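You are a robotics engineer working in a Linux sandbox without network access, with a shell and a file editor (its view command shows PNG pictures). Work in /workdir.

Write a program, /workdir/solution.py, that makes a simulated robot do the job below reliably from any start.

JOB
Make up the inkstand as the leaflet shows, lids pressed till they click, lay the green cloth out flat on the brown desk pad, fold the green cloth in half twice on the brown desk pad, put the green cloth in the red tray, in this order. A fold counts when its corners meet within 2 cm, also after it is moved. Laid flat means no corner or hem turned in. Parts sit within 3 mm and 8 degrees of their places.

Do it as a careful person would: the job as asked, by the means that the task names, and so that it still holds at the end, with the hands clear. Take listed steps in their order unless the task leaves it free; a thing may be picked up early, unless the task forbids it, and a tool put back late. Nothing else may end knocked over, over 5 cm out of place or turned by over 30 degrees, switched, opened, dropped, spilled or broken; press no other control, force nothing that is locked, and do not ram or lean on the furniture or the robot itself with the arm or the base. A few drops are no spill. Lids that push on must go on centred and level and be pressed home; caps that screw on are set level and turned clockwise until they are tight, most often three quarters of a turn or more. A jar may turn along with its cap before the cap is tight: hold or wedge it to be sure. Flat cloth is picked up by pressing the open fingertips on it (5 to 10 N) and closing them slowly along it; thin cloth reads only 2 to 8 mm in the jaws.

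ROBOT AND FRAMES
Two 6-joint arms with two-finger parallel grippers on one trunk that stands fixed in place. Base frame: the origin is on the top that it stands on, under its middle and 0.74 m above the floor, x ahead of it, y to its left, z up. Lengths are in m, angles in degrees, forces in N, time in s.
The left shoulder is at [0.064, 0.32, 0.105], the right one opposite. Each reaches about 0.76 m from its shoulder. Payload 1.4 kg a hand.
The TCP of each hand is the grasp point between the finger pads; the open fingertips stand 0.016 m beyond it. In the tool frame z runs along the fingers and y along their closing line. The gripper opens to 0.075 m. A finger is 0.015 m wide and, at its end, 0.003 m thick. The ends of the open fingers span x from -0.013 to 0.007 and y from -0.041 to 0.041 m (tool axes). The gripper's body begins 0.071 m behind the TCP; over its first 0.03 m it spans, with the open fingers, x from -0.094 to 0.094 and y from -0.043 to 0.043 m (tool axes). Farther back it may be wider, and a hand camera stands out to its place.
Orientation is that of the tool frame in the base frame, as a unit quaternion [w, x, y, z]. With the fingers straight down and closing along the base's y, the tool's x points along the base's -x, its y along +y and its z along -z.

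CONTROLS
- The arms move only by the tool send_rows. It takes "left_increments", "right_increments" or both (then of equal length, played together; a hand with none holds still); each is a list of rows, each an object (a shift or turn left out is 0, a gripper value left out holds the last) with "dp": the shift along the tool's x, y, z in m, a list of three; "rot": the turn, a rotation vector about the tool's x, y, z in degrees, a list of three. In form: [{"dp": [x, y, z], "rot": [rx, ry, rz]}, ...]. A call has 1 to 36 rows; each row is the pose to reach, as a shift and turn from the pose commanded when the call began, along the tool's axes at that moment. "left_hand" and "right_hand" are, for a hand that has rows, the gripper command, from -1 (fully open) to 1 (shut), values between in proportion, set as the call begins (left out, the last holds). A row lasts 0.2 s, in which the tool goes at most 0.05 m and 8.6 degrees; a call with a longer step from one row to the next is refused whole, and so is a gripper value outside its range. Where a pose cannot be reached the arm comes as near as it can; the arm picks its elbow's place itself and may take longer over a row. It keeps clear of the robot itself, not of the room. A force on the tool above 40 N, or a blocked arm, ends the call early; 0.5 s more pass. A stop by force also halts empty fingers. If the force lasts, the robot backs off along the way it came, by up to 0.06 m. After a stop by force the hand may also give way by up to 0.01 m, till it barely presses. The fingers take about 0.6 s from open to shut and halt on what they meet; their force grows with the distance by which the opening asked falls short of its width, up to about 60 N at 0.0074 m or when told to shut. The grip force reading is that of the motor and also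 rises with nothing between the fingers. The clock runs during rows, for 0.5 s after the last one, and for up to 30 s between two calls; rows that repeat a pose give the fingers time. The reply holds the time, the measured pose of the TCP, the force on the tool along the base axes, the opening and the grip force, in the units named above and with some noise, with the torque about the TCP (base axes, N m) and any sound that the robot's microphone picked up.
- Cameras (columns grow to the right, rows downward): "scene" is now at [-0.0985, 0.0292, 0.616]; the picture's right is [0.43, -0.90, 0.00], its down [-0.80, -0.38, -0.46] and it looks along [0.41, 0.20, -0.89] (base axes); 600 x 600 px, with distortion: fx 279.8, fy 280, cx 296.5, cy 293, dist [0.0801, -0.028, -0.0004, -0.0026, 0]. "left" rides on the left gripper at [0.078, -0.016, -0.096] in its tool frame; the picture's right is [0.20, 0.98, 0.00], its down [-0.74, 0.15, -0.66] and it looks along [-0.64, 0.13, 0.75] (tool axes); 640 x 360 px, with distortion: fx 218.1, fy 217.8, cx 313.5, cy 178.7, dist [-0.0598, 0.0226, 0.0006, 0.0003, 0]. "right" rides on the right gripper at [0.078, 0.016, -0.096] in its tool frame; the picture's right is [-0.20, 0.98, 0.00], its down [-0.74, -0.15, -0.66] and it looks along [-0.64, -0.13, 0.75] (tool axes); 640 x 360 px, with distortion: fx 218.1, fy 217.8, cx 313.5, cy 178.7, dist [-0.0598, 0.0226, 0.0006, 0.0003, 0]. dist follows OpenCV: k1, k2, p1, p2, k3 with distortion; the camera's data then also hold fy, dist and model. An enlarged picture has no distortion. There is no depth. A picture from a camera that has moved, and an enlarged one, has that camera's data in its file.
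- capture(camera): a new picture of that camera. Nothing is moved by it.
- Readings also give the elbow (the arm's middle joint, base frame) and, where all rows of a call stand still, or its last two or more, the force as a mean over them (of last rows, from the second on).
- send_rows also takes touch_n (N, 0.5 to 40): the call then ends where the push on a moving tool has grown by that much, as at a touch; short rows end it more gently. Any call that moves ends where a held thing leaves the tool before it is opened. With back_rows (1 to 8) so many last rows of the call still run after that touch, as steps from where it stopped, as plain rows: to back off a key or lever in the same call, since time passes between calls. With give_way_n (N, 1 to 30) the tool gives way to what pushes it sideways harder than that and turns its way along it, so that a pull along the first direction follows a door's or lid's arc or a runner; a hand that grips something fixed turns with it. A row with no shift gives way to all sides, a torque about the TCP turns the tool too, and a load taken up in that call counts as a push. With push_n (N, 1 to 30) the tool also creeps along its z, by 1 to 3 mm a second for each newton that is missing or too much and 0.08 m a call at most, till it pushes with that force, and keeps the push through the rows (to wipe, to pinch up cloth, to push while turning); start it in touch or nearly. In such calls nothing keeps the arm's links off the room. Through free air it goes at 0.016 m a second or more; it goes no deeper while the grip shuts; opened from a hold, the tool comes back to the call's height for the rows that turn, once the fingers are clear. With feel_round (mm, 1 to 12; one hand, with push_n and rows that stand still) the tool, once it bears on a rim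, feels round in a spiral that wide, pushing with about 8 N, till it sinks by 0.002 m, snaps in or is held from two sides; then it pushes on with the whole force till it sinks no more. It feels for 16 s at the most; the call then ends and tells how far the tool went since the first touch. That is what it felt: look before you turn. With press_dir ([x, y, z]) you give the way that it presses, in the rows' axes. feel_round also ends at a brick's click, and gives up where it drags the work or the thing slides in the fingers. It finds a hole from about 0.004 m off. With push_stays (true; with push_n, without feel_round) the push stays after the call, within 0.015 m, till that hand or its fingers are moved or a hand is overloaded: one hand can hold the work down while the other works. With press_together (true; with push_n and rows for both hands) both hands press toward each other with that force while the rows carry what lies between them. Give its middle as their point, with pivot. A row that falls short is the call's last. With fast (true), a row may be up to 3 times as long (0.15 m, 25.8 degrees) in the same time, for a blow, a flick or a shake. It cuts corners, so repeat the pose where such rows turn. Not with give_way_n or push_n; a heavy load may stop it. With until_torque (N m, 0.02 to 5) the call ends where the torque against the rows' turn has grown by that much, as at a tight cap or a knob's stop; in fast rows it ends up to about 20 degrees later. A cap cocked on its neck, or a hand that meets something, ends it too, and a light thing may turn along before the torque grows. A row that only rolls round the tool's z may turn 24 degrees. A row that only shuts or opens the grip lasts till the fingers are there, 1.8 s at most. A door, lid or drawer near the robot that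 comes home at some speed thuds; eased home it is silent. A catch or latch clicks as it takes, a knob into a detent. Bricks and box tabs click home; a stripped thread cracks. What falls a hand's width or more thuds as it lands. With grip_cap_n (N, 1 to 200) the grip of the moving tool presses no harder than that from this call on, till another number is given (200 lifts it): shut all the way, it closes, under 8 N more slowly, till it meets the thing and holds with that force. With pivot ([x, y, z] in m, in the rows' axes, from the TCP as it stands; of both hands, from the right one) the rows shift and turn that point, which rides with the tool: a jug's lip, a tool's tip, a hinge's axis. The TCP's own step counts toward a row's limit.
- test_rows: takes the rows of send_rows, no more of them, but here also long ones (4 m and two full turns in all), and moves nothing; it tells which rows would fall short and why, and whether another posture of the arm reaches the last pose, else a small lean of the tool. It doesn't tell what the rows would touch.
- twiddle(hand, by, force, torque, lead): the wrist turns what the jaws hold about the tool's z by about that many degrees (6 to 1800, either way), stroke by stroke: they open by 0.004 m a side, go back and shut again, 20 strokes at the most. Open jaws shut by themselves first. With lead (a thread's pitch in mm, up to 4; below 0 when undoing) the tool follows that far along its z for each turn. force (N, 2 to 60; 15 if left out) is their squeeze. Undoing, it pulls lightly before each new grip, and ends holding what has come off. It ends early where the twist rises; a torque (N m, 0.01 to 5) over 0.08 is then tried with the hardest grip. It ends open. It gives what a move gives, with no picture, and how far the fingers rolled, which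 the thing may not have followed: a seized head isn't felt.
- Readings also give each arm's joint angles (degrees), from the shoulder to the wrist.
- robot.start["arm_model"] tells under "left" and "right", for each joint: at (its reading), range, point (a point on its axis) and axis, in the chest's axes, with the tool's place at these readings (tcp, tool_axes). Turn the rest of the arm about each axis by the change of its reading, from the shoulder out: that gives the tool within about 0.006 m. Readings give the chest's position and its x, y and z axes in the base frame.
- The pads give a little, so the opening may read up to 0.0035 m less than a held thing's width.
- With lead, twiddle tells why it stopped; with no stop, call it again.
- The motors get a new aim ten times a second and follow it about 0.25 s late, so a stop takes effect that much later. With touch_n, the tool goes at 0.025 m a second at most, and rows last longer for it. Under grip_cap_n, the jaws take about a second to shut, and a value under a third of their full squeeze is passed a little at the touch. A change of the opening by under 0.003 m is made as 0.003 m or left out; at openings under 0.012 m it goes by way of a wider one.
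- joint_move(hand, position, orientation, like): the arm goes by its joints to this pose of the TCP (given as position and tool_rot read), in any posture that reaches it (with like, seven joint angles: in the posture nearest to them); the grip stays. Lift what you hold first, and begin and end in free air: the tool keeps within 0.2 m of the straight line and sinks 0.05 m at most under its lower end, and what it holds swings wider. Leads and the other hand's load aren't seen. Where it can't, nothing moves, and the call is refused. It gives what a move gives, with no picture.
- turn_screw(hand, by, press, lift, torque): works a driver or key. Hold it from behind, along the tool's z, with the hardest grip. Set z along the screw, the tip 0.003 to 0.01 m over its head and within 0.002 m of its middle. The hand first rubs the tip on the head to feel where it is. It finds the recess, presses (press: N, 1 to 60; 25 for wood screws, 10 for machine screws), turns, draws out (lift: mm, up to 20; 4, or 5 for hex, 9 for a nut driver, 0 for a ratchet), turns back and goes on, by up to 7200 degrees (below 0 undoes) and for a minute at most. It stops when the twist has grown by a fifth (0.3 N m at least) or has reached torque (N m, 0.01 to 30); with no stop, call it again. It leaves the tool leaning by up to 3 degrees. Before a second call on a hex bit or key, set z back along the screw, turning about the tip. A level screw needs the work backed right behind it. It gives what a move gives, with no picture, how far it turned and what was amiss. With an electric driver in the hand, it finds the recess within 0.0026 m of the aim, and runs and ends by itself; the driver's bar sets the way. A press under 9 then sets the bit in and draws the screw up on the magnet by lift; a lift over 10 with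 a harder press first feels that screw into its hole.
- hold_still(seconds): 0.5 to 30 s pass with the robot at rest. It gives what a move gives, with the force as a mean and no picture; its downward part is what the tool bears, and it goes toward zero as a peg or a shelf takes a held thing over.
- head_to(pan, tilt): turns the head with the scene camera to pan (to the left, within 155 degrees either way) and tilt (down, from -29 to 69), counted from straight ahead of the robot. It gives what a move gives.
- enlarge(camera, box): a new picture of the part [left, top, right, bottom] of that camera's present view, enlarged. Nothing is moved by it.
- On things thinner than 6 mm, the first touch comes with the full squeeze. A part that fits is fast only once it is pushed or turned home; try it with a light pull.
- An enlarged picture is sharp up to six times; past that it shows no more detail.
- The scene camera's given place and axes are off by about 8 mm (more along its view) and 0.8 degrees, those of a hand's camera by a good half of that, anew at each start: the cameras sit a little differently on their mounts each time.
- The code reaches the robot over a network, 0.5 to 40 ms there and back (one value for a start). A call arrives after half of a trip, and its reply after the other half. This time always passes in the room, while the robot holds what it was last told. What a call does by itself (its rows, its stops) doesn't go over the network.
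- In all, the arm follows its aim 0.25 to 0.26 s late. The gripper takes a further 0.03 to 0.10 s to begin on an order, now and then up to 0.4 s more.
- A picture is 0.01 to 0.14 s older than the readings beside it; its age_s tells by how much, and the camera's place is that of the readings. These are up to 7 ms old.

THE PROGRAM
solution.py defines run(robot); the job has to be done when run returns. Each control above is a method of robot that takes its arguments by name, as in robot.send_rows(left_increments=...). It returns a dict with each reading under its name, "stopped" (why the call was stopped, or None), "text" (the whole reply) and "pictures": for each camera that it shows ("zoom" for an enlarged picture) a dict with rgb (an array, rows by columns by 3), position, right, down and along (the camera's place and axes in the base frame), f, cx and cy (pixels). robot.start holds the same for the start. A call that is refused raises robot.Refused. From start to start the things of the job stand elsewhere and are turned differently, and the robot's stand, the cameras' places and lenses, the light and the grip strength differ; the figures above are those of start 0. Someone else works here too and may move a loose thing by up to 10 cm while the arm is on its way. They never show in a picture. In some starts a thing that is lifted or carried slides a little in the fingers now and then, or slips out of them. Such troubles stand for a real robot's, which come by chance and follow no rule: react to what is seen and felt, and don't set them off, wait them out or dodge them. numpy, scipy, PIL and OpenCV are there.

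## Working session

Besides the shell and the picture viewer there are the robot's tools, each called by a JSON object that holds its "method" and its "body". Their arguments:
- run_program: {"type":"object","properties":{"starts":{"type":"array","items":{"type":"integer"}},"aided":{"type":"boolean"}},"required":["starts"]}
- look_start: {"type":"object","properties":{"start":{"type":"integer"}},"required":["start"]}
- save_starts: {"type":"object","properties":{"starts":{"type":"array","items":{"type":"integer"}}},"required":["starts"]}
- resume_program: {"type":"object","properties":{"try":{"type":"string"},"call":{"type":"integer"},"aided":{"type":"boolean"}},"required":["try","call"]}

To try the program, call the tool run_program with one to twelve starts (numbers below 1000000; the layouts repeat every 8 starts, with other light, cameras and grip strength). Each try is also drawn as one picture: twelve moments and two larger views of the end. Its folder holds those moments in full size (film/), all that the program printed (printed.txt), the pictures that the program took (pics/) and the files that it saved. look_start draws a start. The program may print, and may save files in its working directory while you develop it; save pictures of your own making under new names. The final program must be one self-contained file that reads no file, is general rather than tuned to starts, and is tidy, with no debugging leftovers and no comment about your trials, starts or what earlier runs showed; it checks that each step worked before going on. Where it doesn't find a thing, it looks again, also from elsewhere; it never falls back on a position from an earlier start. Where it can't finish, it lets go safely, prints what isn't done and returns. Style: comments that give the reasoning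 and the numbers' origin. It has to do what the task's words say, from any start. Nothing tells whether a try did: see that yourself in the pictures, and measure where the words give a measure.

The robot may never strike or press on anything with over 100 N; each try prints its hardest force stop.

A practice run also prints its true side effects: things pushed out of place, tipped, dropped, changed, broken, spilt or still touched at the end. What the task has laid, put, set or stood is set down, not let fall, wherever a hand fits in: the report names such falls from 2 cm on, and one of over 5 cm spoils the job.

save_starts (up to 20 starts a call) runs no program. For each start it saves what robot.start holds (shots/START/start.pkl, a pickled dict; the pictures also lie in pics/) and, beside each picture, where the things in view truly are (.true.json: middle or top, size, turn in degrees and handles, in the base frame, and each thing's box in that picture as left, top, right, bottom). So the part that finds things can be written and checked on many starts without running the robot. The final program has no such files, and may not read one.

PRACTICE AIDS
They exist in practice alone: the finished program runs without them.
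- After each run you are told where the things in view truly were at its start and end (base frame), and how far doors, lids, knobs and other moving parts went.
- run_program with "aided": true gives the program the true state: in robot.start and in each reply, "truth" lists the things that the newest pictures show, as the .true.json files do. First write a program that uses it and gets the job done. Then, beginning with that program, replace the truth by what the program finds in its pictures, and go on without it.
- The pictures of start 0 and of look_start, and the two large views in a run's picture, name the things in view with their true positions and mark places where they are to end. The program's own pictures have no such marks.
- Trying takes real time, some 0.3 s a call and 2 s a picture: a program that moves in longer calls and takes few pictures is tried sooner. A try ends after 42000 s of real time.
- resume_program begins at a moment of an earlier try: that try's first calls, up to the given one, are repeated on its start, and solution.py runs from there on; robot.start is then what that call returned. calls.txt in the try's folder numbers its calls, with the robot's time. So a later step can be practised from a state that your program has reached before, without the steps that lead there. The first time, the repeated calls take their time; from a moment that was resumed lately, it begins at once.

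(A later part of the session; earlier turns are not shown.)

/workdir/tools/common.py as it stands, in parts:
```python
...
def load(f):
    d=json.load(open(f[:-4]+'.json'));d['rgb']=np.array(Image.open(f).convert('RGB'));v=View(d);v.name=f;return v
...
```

```bash
cd /workdir && cat src/m_cloth.py src/n_cloth.py
```

```text
# ------------------------------------------------------------------ cloth

CLOTH_SIDE = 0.31
CLOTH_PLAN = Plan((-0.08, -0.36), (0.50, 0.52), 0.001)
FOOT_PLATE = np.concatenate([chain([x, 0.205, 0, 0.012], [x, 0.395, 0, 0.012], 12) for x in (0.035, 0.06, 0.082)])
AROUND = np.array([[x, y, z] for x in (-1, 0, 1) for y in (-1, 0, 1) for z in (-1, 0, 1) if x or y or z], float)
GATHER = 0.05
EMPTY = 0.0005
STRIDE = 0.002  # between the points of an outline of the cloth
ASIDE = {'left': ([0.30, 0.47, 0.20], 35.0), 'right': ([0.36, -0.22, 0.16], 15.0)}


def cloth_in(rig, view, z):
    """The cells of the plan that show cloth in a picture from the head.

    In any light, green is 1.26 times as high against red on grey things as on the pad, and 2 times
    on the cloth. Its sheen is grey, so grey counts where nothing but the pad could be in view.
    """
    uv = view.project(at(CLOTH_PLAN.xy, z))
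    rgb, seen = sample(blur(view.rgb, 1.0), uv) + 0.1, view.inside(uv)
    robot = np.zeros(view.rgb.shape[:2], np.float32)
    for ball in np.r_[rig.left.balls(), rig.right.balls(), POLE[:8], FOOT_PLATE]:
        rim = view.project(ball[:3] + (ball[3] + 0.015) * unit(AROUND))
        cv2.fillConvexPoly(robot, cv2.convexHull(np.clip(rim, -9999, 9999).astype(np.int32)), 1.0)
    pad = rig.model['pad']
    bare = (np.abs((CLOTH_PLAN.xy - pad[:2]) @ rot('z', pad[2])[:2, :2]).max(-1) < PAD_SIDE / 2 - 0.006)
    bare &= seen & (sample(robot, uv) == 0)
    ratio = rgb[..., 1] / rgb[..., 0]
    if bare.any() and np.percentile(ratio[bare], 3) < 0.86:
        rig.pad_colour = np.median(rgb[bare & (ratio < 1.08 * np.percentile(ratio[bare], 3))], 0)
    red, green, _ = rig.pad_colour
    sure = rgb[..., 1] > 1.40 * green / red * rgb[..., 0] + 1.5
    sheen = bare & (ratio > 1.16 * green / red) & (rgb[..., 0] < 0.8 * red)
    mask = ndimage.binary_opening(seen & (sure | sheen), iterations=1)
    return ndimage.binary_fill_holes(largest(ndimage.binary_closing(mask, iterations=2), sure))


class Patch:
    """The cloth as the head sees it, taken to lie at the height z."""

    def __init__(self, rig, z=0.002):
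        points = None
        for _ in range(2):
            self.view = rig.look(points, 14)
            self.mask = cloth_in(rig, self.view, z)
            self.area = self.mask.sum() * CLOTH_PLAN.cell ** 2
            if self.area < 0.03 * CLOTH_SIDE ** 2:
                raise Trouble('the cloth is not to be seen')
            points = at(CLOTH_PLAN.xy[self.mask][::37], z)
        self.middle = CLOTH_PLAN.xy[self.mask].mean(0)
        contour = cv2.findContours(self.mask.astype(np.uint8), cv2.RETR_EXTERNAL, cv2.CHAIN_APPROX_NONE)[0][0]
        rim = ndimage.gaussian_filter1d(CLOTH_PLAN.place(contour[:, 0]), 1.0, axis=0, mode='wrap')
        way = np.r_[0, np.cumsum(length(np.diff(rim, axis=0)))]
        self.rim = np.stack([np.interp(np.arange(0, way[-1], STRIDE), way, part) for part in rim.T], -1)

    def legs(self, reach):
        n = round(reach / STRIDE)
        return np.roll(self.rim, -n, 0) - self.rim, np.roll(self.rim, n, 0) - self.rim

    def angles(self, reach):
        """The inner angle of the outline at each of its points, between legs of this length."""
        ahead, back = (np.degrees(np.arctan2(leg[:, 1], leg[:, 0])) for leg in self.legs(reach))
        return (back - ahead) % 360

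    def inward(self, i, reach=0.03):
        return toward(heading(self.legs(reach)[0][i]) + self.angles(reach)[i] / 2)

    def cornerness(self, i):
        """Up to 1 for a true corner lying flat: folds are rounded, and meet a hem at any angle."""
        near, far = self.angles(0.012)[i], self.angles(0.03)[i]
        square = np.exp(-((near - 97) / 22) ** 2 - ((far - 93) / 16) ** 2)
        return max(square, 0.4 * (near < 90 and far < 90))

    def vertices(self, widest=150):
        angle = (self.angles(0.012) + self.angles(0.03)) / 2
        return np.flatnonzero((angle == ndimage.minimum_filter1d(angle, 17, mode='wrap')) & (angle < widest))

    def within(self, point, depth):
        """The nearest place that lies this far inside the outline."""
        inside = CLOTH_PLAN.xy[ndimage.distance_transform_edt(self.mask) * CLOTH_PLAN.cell >= depth]
        return inside[length(inside - point).argmin()]

    def along_hem(self, i, way, depth=0.009):
        """Places for two fingertips just inside the outline, from its point i on (way: 1 or -1)."""
        outer = self.within(self.rim[i % len(self.rim)], depth)
        ahead = np.roll(self.rim, -i, 0)[::way]
        inner = self.within(ahead[np.argmax(length(ahead - outer) > GATHER)], depth)
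        return outer, outer + GATHER * unit(inner - outer)

    def hems(self):
        """Pairs of true corners with a hem running from the first to the second, the surest first."""
        corners = self.vertices(130)
        return sorted(((self.cornerness(i) * self.cornerness(j), i, j) for i in corners for j in corners
                       if 0.7 < length(self.rim[j] - self.rim[i]) / CLOTH_SIDE < 1.07
                       and 0.82 < (j - i) % len(self.rim) * STRIDE / CLOTH_SIDE < 1.2), reverse=True)

    def quadrangle(self):
        """Corners of the four straight sides that fit the outline: near left, near right, far right, far left."""
        box = cv2.boxPoints(cv2.minAreaRect(self.rim.astype(np.float32))).astype(float)
        out = unit(box - np.roll(box, 1, 0)) + unit(box - np.roll(box, -1, 0))
        corners = box[np.argsort([(heading(v) - 90) % 360 for v in out])]
        for _ in range(3):
            nearest = self.off_sides(corners).argmin(0)
            if np.bincount(nearest, minlength=4).min() < 5:
                break
            lines = [cv2.fitLine(self.rim[nearest == k] * 1000, cv2.DIST_L1, 0, 0.01, 0.01).ravel() for k in range(4)]
            lines = np.array([[-dy, dx, (dy * x - dx * y) / 1000] for dx, dy, x, y in lines], float)
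            crossings = np.cross(np.roll(lines, 1, 0), lines)
            corners = crossings[:, :2] / crossings[:, 2:]
        return corners

    def off_sides(self, corners):
        """Distances of the outline's points from each side of a polygon."""
        sides, ways = np.roll(corners, -1, 0) - corners, self.rim - corners[:, None]
        share = np.clip(np.einsum('kni,ki->kn', ways, sides) / length(sides)[:, None] ** 2, 0, 1)
        return length(ways - share[..., None] * sides[:, None])


# --------------------------------------------------------- handling cloth

def standing(spot, z, yaw, pitch):
    """The pose in which the ends of the fingers bear on either side of a spot."""
    R = down(yaw, pitch)
    return at(spot, z) - R @ [np.interp(pitch, [-5, 5], [HEEL, TOE]), 0, TIP], R


def pinch_pose(arm, outer, inner, others=()):
    """How to stand with the fingertips on two places: a score up to 1, and the hand's yaw and pitch."""
    best, out, opening = (-np.inf, 0, 0), arm.outward(inner), length(outer - inner)
    square = heading(outer - inner) + 90
    for yaw in out + wrap(square + np.arange(0, 360, 7.5) - out):
        for pitch in range(-35, 56, 5):
            cost = (wrap(yaw - square, 180) / 40) ** 2 + (pitch / 70) ** 2 + ((yaw - out) / 400) ** 2
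            if abs(yaw - out) <= 105 and 1 - cost > best[0]:
                poses = [standing(inner, -0.004, yaw, pitch), standing((outer + inner) / 2, 0.04, yaw, pitch)]
                ease = min(1.0, *(arm.ease(pose, others, opening) for pose in poses))
                best = max(best, (1 - 4 * (1 - ease) - cost, yaw, pitch))
    return best


def push(arm, poses, force, opening=None):
    return arm.follow(poses, opening, rest=0, push_n=force, press_dir=(arm.aim[1].T @ -UP).tolist(), grip_cap_n=40)


def press(arm, force):
    """Creep down until the hand bears with this force; it goes on pressing afterwards."""
    for _ in range(5):
        before = arm.tips[2]
        push(arm, [arm.goal] * 4, force)
        if before - arm.tips[2] < 0.0015:
            return


def hover(arm, outer, inner, high=0.04, others=None):
    """Bring the two fingertips over two places of the cloth."""
    score, arm.yaw, arm.pitch = pinch_pose(arm, outer, inner, arm.other.balls() if others is None else others)
    if score < -1:
        raise Trouble('the %s hand cannot get at the cloth' % arm.side)
    spot, arm.opening = (outer + inner) / 2, length(outer - inner) - 0.003
    arm.spot, arm.inner = spot, np.sign(toward(arm.yaw + 90) @ (inner - outer))
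    path = arm.way(*arm.lean(at(spot, high), arm.yaw, arm.pitch))
    arm.follow(path + arm.line(*standing(spot, 0.035, arm.yaw, arm.pitch), start=path[-1]), arm.opening)
    if score < 0.8: LOG('hover', arm.side, spot, 'score %.2f yaw %.0f pitch %.0f' % (score, arm.yaw, arm.pitch))


def alight(arm, force):
    arm.move(*standing(arm.spot, 0.006, arm.yaw, arm.pitch), 0.015)
    press(arm, force)


def gather(arm, meet=1.0):
    """Shut the pressing fingers on a ridge of cloth; meet 1 keeps the inner one still, 0 their middle."""
    (p, R), opening = arm.goal, arm.opening
    slide = meet * arm.inner * R[:, 1] * opening / 2
    try:
        push(arm, [(p + slide * min(k / 3, 1), R) for k in range(1, 7)], 7, 0.0)
        if arm.width > EMPTY:
            arm.move(arm.goal[0] + 0.012 * UP + 0.4 * slide)
    except Trouble:
        pass
    LOG('pinch', arm.side, arm.spot, 'yaw %.0f pitch %.0f' % (arm.yaw, arm.pitch), 'width', arm.width)
    if arm.width > EMPTY:
        return True
    let_go(arm.rig, [arm])
    return False


def pinch(arm, outer, inner, meet=1.0, high=0.04):
    hover(arm, outer, inner, high)
    alight(arm, 7)
    return gather(arm, meet)


def carry(rig, routes, step=0.025, **options):
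    """Lead the fingertips along routes of (x, y, z, yaw), leaning as little as can be."""
    routes = {arm: np.array([[*(arm.goal[0] + arm.goal[1] @ TIPS), arm.yaw], *route], float) for arm, route in routes.items()}
    counts = np.max([np.ceil(length(np.diff(route[:, :3], axis=0)) / 0.05 + 1e-6) for route in routes.values()], 0)
    stations = {}
    for arm, route in routes.items():
        fine = np.concatenate([np.linspace(a, b, int(n) + 1)[1:] for a, b, n in zip(route, route[1:], counts)])
        stations[arm], arm.yaw = [arm.lean(point[:3], point[3], arm.pitch) for point in fine], route[-1, 3]
        if min(arm.ease(q) for q in stations[arm]) < 0.6: LOG('carry', arm.side, 'tilt', [int(np.degrees(np.arccos(-q[1][2, 2]))) for q in stations[arm]], 'ease %.2f' % min(arm.ease(q) for q in stations[arm]))
    return rig.travel(stations, step, free=False, **options)


def carry_between(rig, way, yaws, **options):
    """Lead both hands through stations of (x, y, z, span, turn): their middle, distance and turn from y."""
    return carry(rig, {arm: [[*(np.array([x, y]) + k * span / 2 * toward(turned + 90)), z, yaw + turned]
                             for x, y, z, span, turned in way]
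                       for arm, k, yaw in zip((rig.left, rig.right), (1, -1), yaws)}, **options)


def tauten(rig, place, yaws, least, most):
    """Lift the cloth and draw the hands apart until it pulls; returns the span at which it is just taut."""
    L, R = rig.left, rig.right
    middle, turned = (L.tips + R.tips) / 2, wrap(heading(L.tips - R.tips) - 90)
    carry_between(rig, [(*(middle[:2] + place[:2]) / 2, 0.7 * place[2], least, turned / 2), (*place, least, 0)], yaws)
    pulls = [(R.force[1] - L.force[1]) / 2]
    for span in np.linspace(least, most, 2 + int(abs(most - least) / 0.015))[1:]:
        carry_between(rig, [(*place, span, 0)], yaws)
        pulls.append((R.force[1] - L.force[1]) / 2)
        if pulls[-1] > 4:
            span -= pulls[-1] / 400
            break
    LOG('tauten %.3f %.3f -> %.3f' % (least, most, span), np.array(pulls))
    return span


def lift_off(rig, arms):
    rig.travel({arm: [arm.lean(arm.tips + [0, 0, 0.05], arm.yaw, arm.pitch)] for arm in arms})


def let_go(rig, arms, opening=0.04):
    rig.play({arm: [arm.goal] * 3 for arm in arms}, {arm: opening for arm in arms}, rest=0)
    lift_off(rig, arms)


def step_aside(rig, arms=None):
    for arm in arms or (rig.right, rig.left):
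        if length(arm.tips - ASIDE[arm.side][0]) > 0.01:
            arm.go(*arm.lean(*ASIDE[arm.side]))


def slide(rig, moves):
    """Press lightly on the cloth and draw it over the desk; moves gives each hand's start and end."""
    for arm, (start, _) in moves.items():
        arm.yaw, arm.pitch, arm.opening = 0.0, 0.0, 0.01
        path = arm.way(*arm.lean(at(start, 0.04), 0.0))
        arm.follow(path + arm.line(*arm.lean(at(start, 0.007), 0.0), 0.015, path[-1]), arm.opening)
        press(arm, 4)
    carry(rig, {arm: [[*end, arm.tips[2], 0.0]] for arm, (_, end) in moves.items()}, 0.015)
    lift_off(rig, list(moves))


def put_down(rig):
    """After a mishap, lay whatever the hands still hold on the pad."""
    for arm in (rig.left, rig.right):
        if arm.opening == 0 and arm.width <= EMPTY:
            arm.grip(0.04)
    holding = [arm for arm in (rig.left, rig.right) if arm.opening == 0]
    free = [arm for arm in (rig.right, rig.left) if arm not in holding]
    if any(arm.tips[2] < 0.03 for arm in free):
        lift_off(rig, free)
    for arm in free:
        step_aside(rig, [arm])
    if holding:
        shift = np.array([0.26, 0.15]) - np.mean([arm.tips[:2] for arm in holding], 0)
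        try:
            carry(rig, {arm: [[*(arm.tips[:2] + shift), z, arm.yaw] for z in (max(arm.tips[2], 0.15), 0.03)] for arm in holding})
        except Trouble:
            pass
        let_go(rig, holding)


# -------------------------------------------------------- spreading cloth

def pinch_corner(arm, patch, i, way):
    """Pinch a hem at its corner; after a miss, look again and reach further in."""
    for depth in (0.009, 0.013, 0.018):
        if pinch(arm, *patch.along_hem(i, way, depth)):
            return depth + GATHER
        step_aside(arm.rig, [arm])
        last, patch = patch.rim[i], PATCH(arm.rig, 'again')
        i = max(patch.vertices(), key=lambda k: patch.cornerness(k) - length(patch.rim[k] - last) / 0.04)
    raise Trouble('the corner cannot be pinched')


def open_up(rig, patch):
    L, R = rig.left, rig.right
    i = max(patch.vertices(), key=lambda i: patch.cornerness(i) - max(0, length(patch.rim[i] - FOOT['right'][:2]) - 0.54) / 0.04)
    if patch.area > 0.3 * CLOTH_SIDE ** 2:
        pinch_corner(R, patch, i, max((1, -1), key=lambda way: pinch_pose(R, *patch.along_hem(i, way))))
    else:
        tip = patch.view.on_level(patch.view.project(at(patch.rim[i], 0.002)), 0.008)[:2]
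        if not pinch(R, tip + 0.001 * patch.inward(i), tip + 0.042 * patch.inward(i), 0.0, 0.10):
            raise Trouble('the corner cannot be pinched')
    route = [[0.28, 0.18, 0.25], [0.31, 0.20, 0.43], [0.30, 0.09, 0.37], [0.30, -0.05, 0.22], [0.30, -0.15, 0.09]]
    carry(rig, {R: [[*point, R.outward(point)] for point in route]}, 0.03)
    for _ in range(3):
        patch = Patch(rig)
        far = length(at(patch.rim, 0) - R.tips)
        tip = max(patch.vertices(), key=lambda i: far[i] + 0.05 * patch.cornerness(i))
        grips = [patch.along_hem(tip + way * round(0.055 / STRIDE), way, 0.012) for way in (1, -1)]
        grip = max(grips, key=lambda grip: pinch_pose(L, *grip, R.balls())[0] + 5 * length(grip[1] - R.tips[:2]))
        SHOWP(patch, 'kite', grip)
        if pinch(L, *grip, high=0.06):
            break
        step_aside(rig, [L])
    else:
        raise Trouble('the hem cannot be pinched')
    yaws = (-45, 55)
    span = tauten(rig, np.array([0.30, 0.15, 0.28]), yaws, min(length(L.tips - R.tips), 0.31), 0.33)
    carry_between(rig, [(0.23, 0.14, 0.26, span, -8), (0.25, 0.14, 0.21, span, -5), (0.33, 0.16, 0.10, span, 5), (0.36, 0.17, 0.025, span, 10)], yaws)
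    let_go(rig, [L, R])


def near_hem(rig, patch):
    for sure, i, j in patch.hems():
        if sure > 0.02 and abs(wrap(heading(patch.rim[i] - patch.rim[j]) - 90)) < 70:
            if min(pinch_pose(rig.left, *patch.along_hem(i, 1))[0], pinch_pose(rig.right, *patch.along_hem(j, -1))[0]) > -0.5:
                return i, j


LANE = 0.175


def lay_out(rig, patch, i, j):
    L, R = rig.left, rig.right
    span = CLOTH_SIDE - pinch_corner(R, patch, j, -1) - pinch_corner(L, patch, i, 1)
    L.pitch = R.pitch = 0
    span = tauten(rig, np.array([0.40, LANE, 0.32]), (0, 0), span, span + 0.035)
    carry_between(rig, [(x, LANE, z, span, 0) for x, z in [(0.48, 0.28), (0.49, 0.12), (0.41, 0.04), (0.25, 0.028)]], (0, 0))
    carry_between(rig, [(0.26, LANE, 0.006, span - 0.04, 0)], (0, 0), step=0.01)
    for arm in (L, R):
        press(arm, 5)
    inner = {arm: arm.tips for arm in (L, R)}
    carry(rig, {arm: [[*(inner[arm] + [0, k * GATHER / 2, 0]), 0]] for arm, k in ((L, 1), (R, -1))}, 0.009,
          openings={L: GATHER, R: GATHER})
    carry(rig, {arm: [[*(inner[arm] + [-0.04, k * (GATHER / 2 + 0.02), 0]), 0]] for arm, k in ((L, 1), (R, -1))}, 0.012)
    lift_off(rig, [L, R])


def corner_gaps(patch, corners):
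    return length(patch.rim - corners[:, None]).min(1)


def spread_out(rig, rounds=7):
    L, R = rig.left, rig.right
    home = rig.model['pad'][0] + PAD_SIDE / 2 - CLOTH_SIDE
    stretched = False
    for _ in range(rounds):
        step_aside(rig)
        patch = PATCH(rig, 'free')
        q = patch.quadrangle()
        sides, gaps, ragged = length(q - np.roll(q, -1, 0)), corner_gaps(patch, q), patch.off_sides(q).min(0).max()
        LOG([(patch.rim[i].round(3).tolist(), int(patch.angles(0.012)[i]), int(patch.angles(0.03)[i]), round(patch.cornerness(i), 2), round(length(CORNERS()[:, :2] - patch.rim[i]).min(), 3)) for i in patch.vertices(125)])
        LOG('sides', sides, 'gaps', gaps, 'ragged %.3f' % ragged)
        MARK(rig, 'free%d' % _calls[0])
        if patch.area > 0.95 * CLOTH_SIDE ** 2 and q[:2, 0].mean() < home + 0.015:
            return patch
        try:
            hem = near_hem(rig, patch)
            if sides[[0, 2]].min() > 0.295 and gaps[:2].max() < 0.012 and ragged < 0.015 and patch.area > 0.6 * CLOTH_SIDE ** 2:
                LOG('DO draw in')
                ahead = unit(q[3] - q[0] + q[2] - q[1]) * 0.025
                slide(rig, {arm: (q[1] + (q[0] - q[1]) * share + ahead, [home + 0.025, LANE + (share - 0.5) * CLOTH_SIDE])
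                            for arm, share in ((R, 0.06), (L, 0.60))})
            elif hem and sides[2] > 0.295 and patch.area > 0.65 * CLOTH_SIDE ** 2 and not stretched:
                LOG('DO stretch')
                stretched = True
                slide(rig, {arm: (patch.within(patch.rim[i], 0.012), [0.21, LANE + k * (CLOTH_SIDE / 2 - 0.012)])
                            for arm, i, k in ((R, hem[1], -1), (L, hem[0], 1))})
            elif hem:
                LOG('DO lay out')
                stretched = False
                lay_out(rig, patch, *hem)
            else:
                LOG('DO open up')
                stretched = True
                open_up(rig, patch)
        except Trouble as trouble:
            LOG('TROUBLE', trouble)
            put_down(rig)
    raise Trouble('the cloth does not come to lie flat')


# ---------------------------------------------------------- folding cloth

def first_fold(rig, patch):
    L, R = rig.left, rig.right
    q = patch.quadrangle()
    for arm, a, b in ((R, q[1], q[2]), (L, q[0], q[3])):
        spot, along = (a + b) / 2 + 0.018 * unit(q.mean(0) - (a + b) / 2), unit(b - a) * GATHER / 2
        if not pinch(arm, spot + along, spot - along, 0.0):
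            raise Trouble('a hem cannot be pinched')
    span, yaws = length(L.tips - R.tips) + 0.003, (90 * np.sign(L.yaw), 90)
    carry_between(rig, [(x, y, z, span, turned) for x, y, z, turned in
                        [(0.27, LANE, 0.10, 0), (0.33, 0.18, 0.16, 0), (0.48, 0.20, 0.16, 0), (0.48, 0.20, 0.06, 0), (0.43, 0.20, 0.025, 0),
                         (0.33, 0.185, 0.02, 15), (0.27, 0.168, 0.02, 15), (0.234, 0.16, 0.006, 15)]], yaws)
    let_go(rig, [L, R], 0.06)
```

```bash
cd /workdir && cat src/x_tmp.py src/dbg.py src/exp.py; cat tools/b.sh tools/d.sh tools/l.sh; cat src/exp_cloth.txt
```

```text
def calibrate(rig):
    L, R = rig.left, rig.right
    rig.turn_head(30, 60)
    learn_pad(rig)
    R.swing([0.36, -0.03, 0.17], down(50, 25))
    R.swing([0.33, 0.03, 0.12], down(85, 15))
    learn_fingertips(R)
    for p, o in [([0.33, 0.03, 0.12], (85, 15)), ([0.30, -0.06, 0.15], (70, 5)), ([0.20, -0.04, 0.15], (120, 5)), ([0.28, 0.04, 0.14], (10, 5, 15)), ([0.32, 0.06, 0.22], (60, 30)), ([0.34, 0.16, 0.12], (60, 30)), ([0.33, -0.05, 0.10], (140, 0, -15))]:
        R.swing(p, down(*o)); learn_from(R, [PAD_MARK])
    R.swing([0.38, -0.25, 0.15], down(10, 10))
    L.swing([0.2, 0.55, 0.2], down(20, 25))
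    L.swing([0.33, 0.33, 0.2], down(0, 25))
    L.swing([0.33, 0.28, 0.12], down(-85))
    learn_fingertips(L)
    for p, o in [([0.33, 0.28, 0.12], (-85, 0)), ([0.31, 0.12, 0.13], (-45, 5)), ([0.28, 0.22, 0.16], (0, 5)), ([0.31, 0.33, 0.15], (45, 5)), ([0.18, 0.10, 0.14], (-100, 10))]:
        L.swing(p, down(*o)); learn_from(L, [PAD_MARK])
    L.swing([0.33, 0.33, 0.2], down(0, 25))
# ---- development only
import time, pickle, os, sys
from PIL import Image
np.set_printoptions(precision=4, suppress=True, linewidth=220, legacy='1.25')
_n = [0]; _log = open('log.txt', 'a'); _T0 = time.time(); _calls = [0]; _t = [0.0]; TRUTH = {}
def LOG(*a):
    print('[%d %.0fs]' % (_calls[0], _t[0]), *a, file=_log, flush=True)
def SAVE(name, im):
    _n[0] += 1
    Image.fromarray(np.clip(im, 0, 255).astype(np.uint8)).save('d%03d_%s.jpg' % (_n[0], name.split(' ')[0]), quality=88)
    return _n[0]
def DRAW(v, Es, sc=1):
    im = cv2.resize(np.clip(v.rgb if hasattr(v, 'rgb') else v, 0, 255).astype(np.uint8), None, fx=sc, fy=sc, interpolation=cv2.INTER_CUBIC)
    for E, col in zip(Es, [(0, 255, 0), (255, 0, 255), (0, 255, 255), (0, 0, 255)] * 9):
        for q in np.asarray(E).reshape(-1, 2):
            cv2.circle(im, tuple(int(round(t)) for t in np.clip((q + 0.5) * sc - 0.5, -9, 9999)), 1, col, -1)
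    return im
def DEBUG_FIT(name, fit):
    uv = fit.outline(fit.x)[:, 0]
    im = DRAW(fit.view, [uv[fit.found], uv[~fit.found]])
    im[cv2.Canny((fit.hidden * 255).astype(np.uint8), 50, 100) > 0] = (0, 0, 255)
    k = SAVE(name, im)
    LOG('fit', k, name, 'n', fit.count, 'share %.2f surprise %.1f rms %.2f' % (fit.share, fit.surprise, fit.misfit(fit.x).std() if fit.count else 0))
class Spy:
    def __init__(s, robot):
        s._r = robot; s.start = robot.start; s.Refused = robot.Refused; s.note(robot.start)
    def note(s, r):
        T = r.get('truth') or []
        if isinstance(T, dict): T = T.get('things', [])
        for n in set(t['name'] for t in T): TRUTH[n] = [t for t in T if t['name'] == n]
    def __getattr__(s, k):
        def f(**kw):
            r = getattr(s._r, k)(**kw); _calls[0] += 1; _t[0] = r.get('t', _t[0]); s.note(r)
            if k not in ('capture', 'enlarge'):
                extra = [l for l in r['text'].split('\n') if not l.startswith(('left_', 'right_', 'chest', 'head', 't:', 'left joints allow', 'right joints allow', 'stops so far'))]
                if extra: LOG('   >>', k, extra)
            return r
        return f
def CLOTH(tag=''):
    for t in TRUTH.get('green cloth', []):
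        LOG('CLOTH', tag, t.get('own_corners'), t.get('lies_open'), t.get('top_z'), {k: t[k] for k in t if k not in ('name', 'centre', 'corners', 'top_z', 'own_corners', 'lies_open', 'box')})
def MARK(rig, tag, **extra):
    m = rig.model
    pickle.dump(dict(model=(m.slots, m.x, m.prior, m.sd, m.cov), arms=[(a.aim, a.opening, a.mount, a.lens.__dict__) for a in (rig.left, rig.right)], head=rig.head.__dict__, start=rig.robot.start, calls=_calls[0], extra=extra, state=[{k: getattr(a, k) for k in ('yaw', 'pitch', 'inner') if hasattr(a, k)} for a in (rig.left, rig.right)], more={k: v for k, v in rig.__dict__.items() if k not in ('robot', 'model', 'left', 'right', 'head')}), open('mark_%s.pkl' % tag, 'wb'))
    LOG('MARK', tag)
def RESUME(robot, path):
    d = pickle.load(open(path, 'rb')); robot = Spy(robot); robot.start = d['start']; rig = Rig(robot); m = rig.model
    m.slots, m.x, m.prior, m.sd, m.cov = d['model']; rig.head.__dict__ = d['head']; _calls[0] = d['calls']
    r = robot.hold_still(seconds=0.5)
    for a, s in zip((rig.left, rig.right), d['arms']):
        a.aim, a.opening, a.mount, a.lens.__dict__ = s; a.take_readings(r)
    for a, s in zip((rig.left, rig.right), d.get('state', ())): a.__dict__.update(s)
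    rig.__dict__.update(d.get('more', {}))
    return rig, d['extra']
PADBOX = at(np.array([[0, 0], [0.45, 0], [0.45, 0.42], [0.1, 0.42]]), 0.0)
def SHOT(rig, tag, z=0.0):
    v = rig.look(np.r_[PADBOX, at(np.array([[0.25, 0.15]]), z)]); SAVE(tag, v.rgb); CLOTH(tag); return v
def CORNERS():
    return np.array(TRUTH['green cloth'][0]['own_corners'])
def TEST(arm, poses):
    rows = [{'dp': (arm.aim[1].T @ (p - arm.aim[0])).tolist(), 'rot': turn_of(arm.aim[1].T @ R).tolist()} for p, R in map(arm.as_read, poses)]
    return arm.rig.robot._r.test_rows(**{arm.side + '_increments': rows})['text']
def PATCH(rig, tag, marks=(), z=0.002):
    P = Patch(rig, z); SHOWP(P, tag, marks); return P
def SHOWP(P, tag, marks=()):
    im = CLOTH_PLAN.picture(P.view, 0.002)[0]
    pts = [CLOTH_PLAN.pixel(P.rim[::3]), CLOTH_PLAN.pixel(CORNERS()) if TRUTH else []]
    im = DRAW(im * (170 / np.percentile(im[..., 0], 70)), pts)
    for q in pts[1]: cv2.circle(im, tuple(int(t) for t in q), 4, (255, 0, 255), 1)
    for m in marks: cv2.circle(im, tuple(int(t) for t in CLOTH_PLAN.pixel(np.asarray(m))), 6, (0, 255, 255), 2)
    k = SAVE(tag, im[::-1, ::-1][30:480, 70:620]); CLOTH('%d %s area %.2f' % (k, tag, P.area / CLOTH_SIDE ** 2))
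    pickle.dump((P.rim, P.view.__dict__, CORNERS() if TRUTH else None), open('patch%03d.pkl' % k, 'wb')) if 0 else None
HB = np.array([[0.38, 0.38, 0], [0.38, -0.05, 0.32], [0.38, 0.38, 0.32], [0.38, -0.05, 0.]])
def SEE(rig, tag, B=None):
    v = rig.look(HB if B is None else B); CLOTH(tag); SAVE(tag, DRAW(v, [[], v.project(CORNERS())] if TRUTH else [])[80:520]); return v
def NEAR(rig, tag, p, r=0.05):
    v = rig.look(np.asarray(p) + r * unit(AROUND), 0); SAVE(tag, cv2.resize(v.rgb, (300, 300), interpolation=cv2.INTER_AREA) * 1.2); return v
def HAND(arm, tag):
    v = arm.look(TIPS + 0.04 * unit(AROUND), 0); SAVE(tag, cv2.resize(v.rgb[:, 140:500], (300, 300), interpolation=cv2.INTER_AREA) * 1.2); return v
TN = {'inkwell': 'inkwell', 'lid': 'inkwell lid', 'socket': 'pen socket', 'shaker': 'sand shaker', 'pen': 'desk pen'}
def ERR(part, where):
    c = placed([0, 0, part.height / 2], where); ts = TRUTH.get(TN[part.kind])
    if not ts: return ''
    t = min(ts, key=lambda t: length(t['centre'] - c))
    return 'err %s tilt %s' % (((c - t['centre']) * 1000).round(1), t.get('tilt')) + (' yaw %.1f' % wrap(where[2] - t['yaw'], 90) if part.kind == 'inkwell' else '')
def run(robot):
    import traceback
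    try: main(robot)
    except Exception as e: LOG('FAILED', repr(e), [(f.name, f.lineno) for f in traceback.extract_tb(e.__traceback__)][1:])
def main(robot):
    rig = Rig(Spy(robot)); L, R = rig.left, rig.right
    rig.turn_head(30, 60); learn_pad(rig)
    rig.model.observe(['pad'], lambda x: (x - [0.2, 0.215, 0]) / [1e-4, 1e-4, 0.01])
    L.swing([0.10, 0.56, 0.26], down(165, 35, -25)); SAVE('leaf', L.look().rgb)
    L.swing([0.16, 0.58, 0.20], down(70, 30))
    L.swing([0.36, 0.33, 0.20], down(0, 25))
    L.swing([0.32, 0.31, 0.05], down(0)); LOG(learn_fingertips(L))
    for p, o in [([0.33, 0.28, 0.13], (-85, 0)), ([0.18, 0.10, 0.15], (-100, 10)), ([0.31, 0.12, 0.14], (-45, 5)), ([0.31, 0.30, 0.16], (30, 0))]:
        L.swing(p, down(*o)); learn_from(L, [PAD_MARK])
    ink = Inkstand(rig); ink.survey()
    rig.model.add('base', ink.base[:3], [0.005, 0.005, 1.5])
    for u, z, yaw, pitch in [(0.0, 0.09, -60, 0), (0.02, 0.08, 0, 0), (-0.01, 0.10, 50, 0), (0.08, 0.09, 0, 12)]:
        L.go(placed([u, 0, z], ink.base), down(L.outward(ink.base) + yaw, pitch)); learn_from(L, [BASE_MARK])
    ink.base = np.r_[rig.model['base'], 0, 0, 0]
    ink.make_up()
#!/bin/bash
cd /workdir/src; cat [a-y]_*.py dbg.py ${1:-exp.py} > ../solution.py; python3 -m py_compile ../solution.py
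#!/bin/bash
# montage of the debug pictures of a run: d.sh cols scale [pattern] [run]
d=${4:-$(ls -d /workdir/runs/* | sort | tail -1)}
[ -d $d ] || d=/workdir/runs/$d
rm -f /workdir/pics/m.png; ls $d/d*.jpg >/dev/null 2>&1 && python3 /workdir/tools/mont.py /workdir/pics/m.png $1 $2 $(ls $d/d*.jpg | grep -E "${3:-.}")
echo $d
#!/bin/bash
cut -c1-${W:-150} $1/log.txt | grep -vE "fit.*learn|${2:-XXX}" | sed 's/^\[[0-9]* [0-9]*s\] *//' | tr '\n' '|' | sed 's/|plan/\nplan/g; s/  */ /g; s/ share / /g; s/ surprise / /g; s/ rms / /g'; echo
def trial(arm, edge, along, inward, inset, w, force, cap, pitch):
    spot = edge + inset * inward
    yaw = min((heading(inward), heading(-inward)), key=lambda y: abs(wrap(y - arm.outward(spot))))
    arm.yaw, arm.pitch, arm.spot = yaw, pitch, spot
    arm.go(*standing(spot, 0.035, yaw, pitch), opening=w)
    alight(arm, force); arm.rig.look(); c0 = CORNERS()
    arm.follow([arm.goal] * (6 if cap > 8 else 14), 0.0, rest=0, push_n=float(force), press_dir=(arm.aim[1].T @ -UP).tolist(), grip_cap_n=float(cap))
    w1 = arm.width
    arm.follow([(arm.goal[0] + UP * (0.002 + force / 2000), arm.goal[1])] * 3, 0.0, rest=0, grip_cap_n=40)
    HAND(arm, 'h'); arm.rig.look()
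    LOG('TRIAL inset', inset, 'w', w, 'F', force, 'cap', cap, 'pitch', pitch, '->', w1, arm.width, ((CORNERS() - c0)[:, :2] @ along * 1000).round())
    press(arm, force); push(arm, [arm.goal] * 5, force, w)
    arm.move(arm.goal[0] + 0.04 * UP)
def main(robot):
    rig = Rig(Spy(robot)); L, R = rig.left, rig.right
    calibrate(rig); MARK(rig, 'cal')
    P = spread_out(rig)
    first_fold(rig, P)
    step_aside(rig); P = PATCH(rig, 'strip'); MARK(rig, 'strip')
    rng = np.random.default_rng(int(abs(rig.head.f[0]) * 1000))
    for k in range(3):
        q = P.quadrangle(); a, b = [(q[2], q[3]), (q[1], q[2]), (q[3], q[0])][k]
        d = unit(b - a)
        trial([L, R, L][k], (a + b) / 2, d, np.array([-d[1], d[0]]), rng.choice([0.004, 0.015]), rng.choice([0.047, 0.072]), int(rng.choice([7, 14])), rng.choice([40, 40, 7]), 0)
        step_aside(rig); P = Patch(rig)
```

View /workdir/start0/pics/000_scene.png

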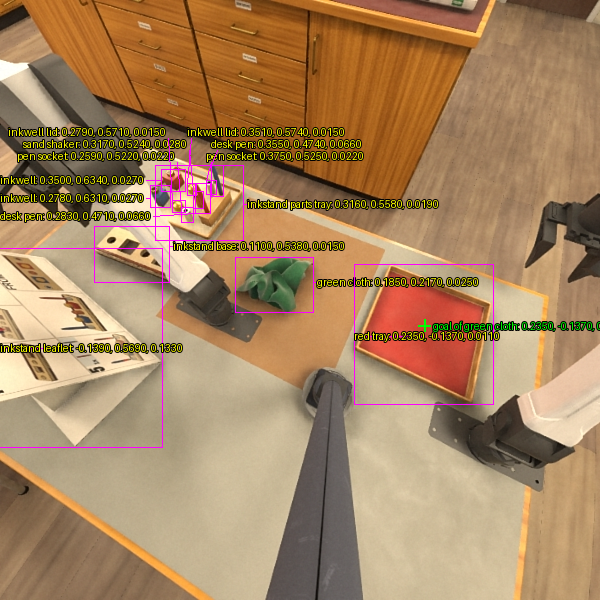

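```bash
cd /workdir && ls runs | tail -8; grep -hE "fit.*(after|held|seat)" runs/047_start*/log.txt | sed 's/^\[[0-9]* [0-9]*s\] fit [0-9]* //; s/share //; s/surprise //; s/ rms.*//' | tr '\n' '|'; echo; grep -hE "^\S+ \S+ base " runs/047_start*/log.txt | awk '{print $(NF-1), $NF}' | tr '\n' '|'; echo; grep -h ">>" runs/048_start*/log.txt | cut -c1-260 | sort -k4 | awk '!s[substr($0,30,40)]++' | head -12; python3 -c "
import pickle; d=pickle.load(open('shots/0/start.pkl','rb')); print(d.keys())"
```

```text
042_start6
042_start7
043_start0
044_start0
045_start0
046_start3
047_start3
048_start3
held n 103 0.79 6.0|seat n 34 0.92 1.2|after n 115 0.80 1.7|held n 99 0.77 3.4|seat n 42 0.98 1.3|after n 121 0.84 0.8|held n 24 0.80 3.6|seat n 51 0.80 3.2|after n 41 0.85 1.1|held n 19 0.68 2.1|seat n 70 0.90 2.3|after n 44 0.92 0.8|held n 71 0.96 2.9|seat n 29 0.85 2.3|after n 30 0.31 4.2|held n 68 0.94 2.7|seat n 44 1.00 1.4|after n 96 1.00 1.1|held n 27 1.00 3.2|seat n 31 0.97 0.6|after n 27 0.56 2.3|held n 11 0.79 1.4|seat n 20 0.24 3.5|after n 8 0.17 1.7|held n 12 0.75 3.8|seat n 66 1.00 1.3|after n 28 0.58 1.1|
89 1.00|106 1.00|55 1.00|84 0.97|64 1.00|61 1.00|61 1.00|28 1.00|61 1.03|
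[324 613s]    >> send_rows ['stopped in row 5 (left hand): the held thing left the tool; the commanded pose is now the measured one']
[356 679s]    >> send_rows ['the left tool went since the first touch: [-0.0002, -0.0001, 0.0001]']
[66 129s]    >> send_rows ['the left tool went since the first touch: [-0.0021, -0.0021, -0.0112]', 'stopped in row 7 (left hand): it sank and bears again, or is held from two sides; the commanded pose is now the measured one']
[49 92s]    >> send_rows ['the left tool went since the first touch: [0.0006, -0.0002, 0.0002]']
dict_keys(['stopped', 'text', 't', 'left_position', 'left_tool_rot', 'left_ft_force', 'left_wrist_torque', 'left_width', 'left_finger_force', 'left_joint angles', 'left_elbow', 'right_position', 'right_tool_rot', 'right_ft_force', 'right_wrist_torque', 'right_width', 'right_finger_force', 'right_joint angles', 'right_elbow', 'chest position', 'chest axes', 'head pan, tilt', 'pictures', 'arm_model'])
```

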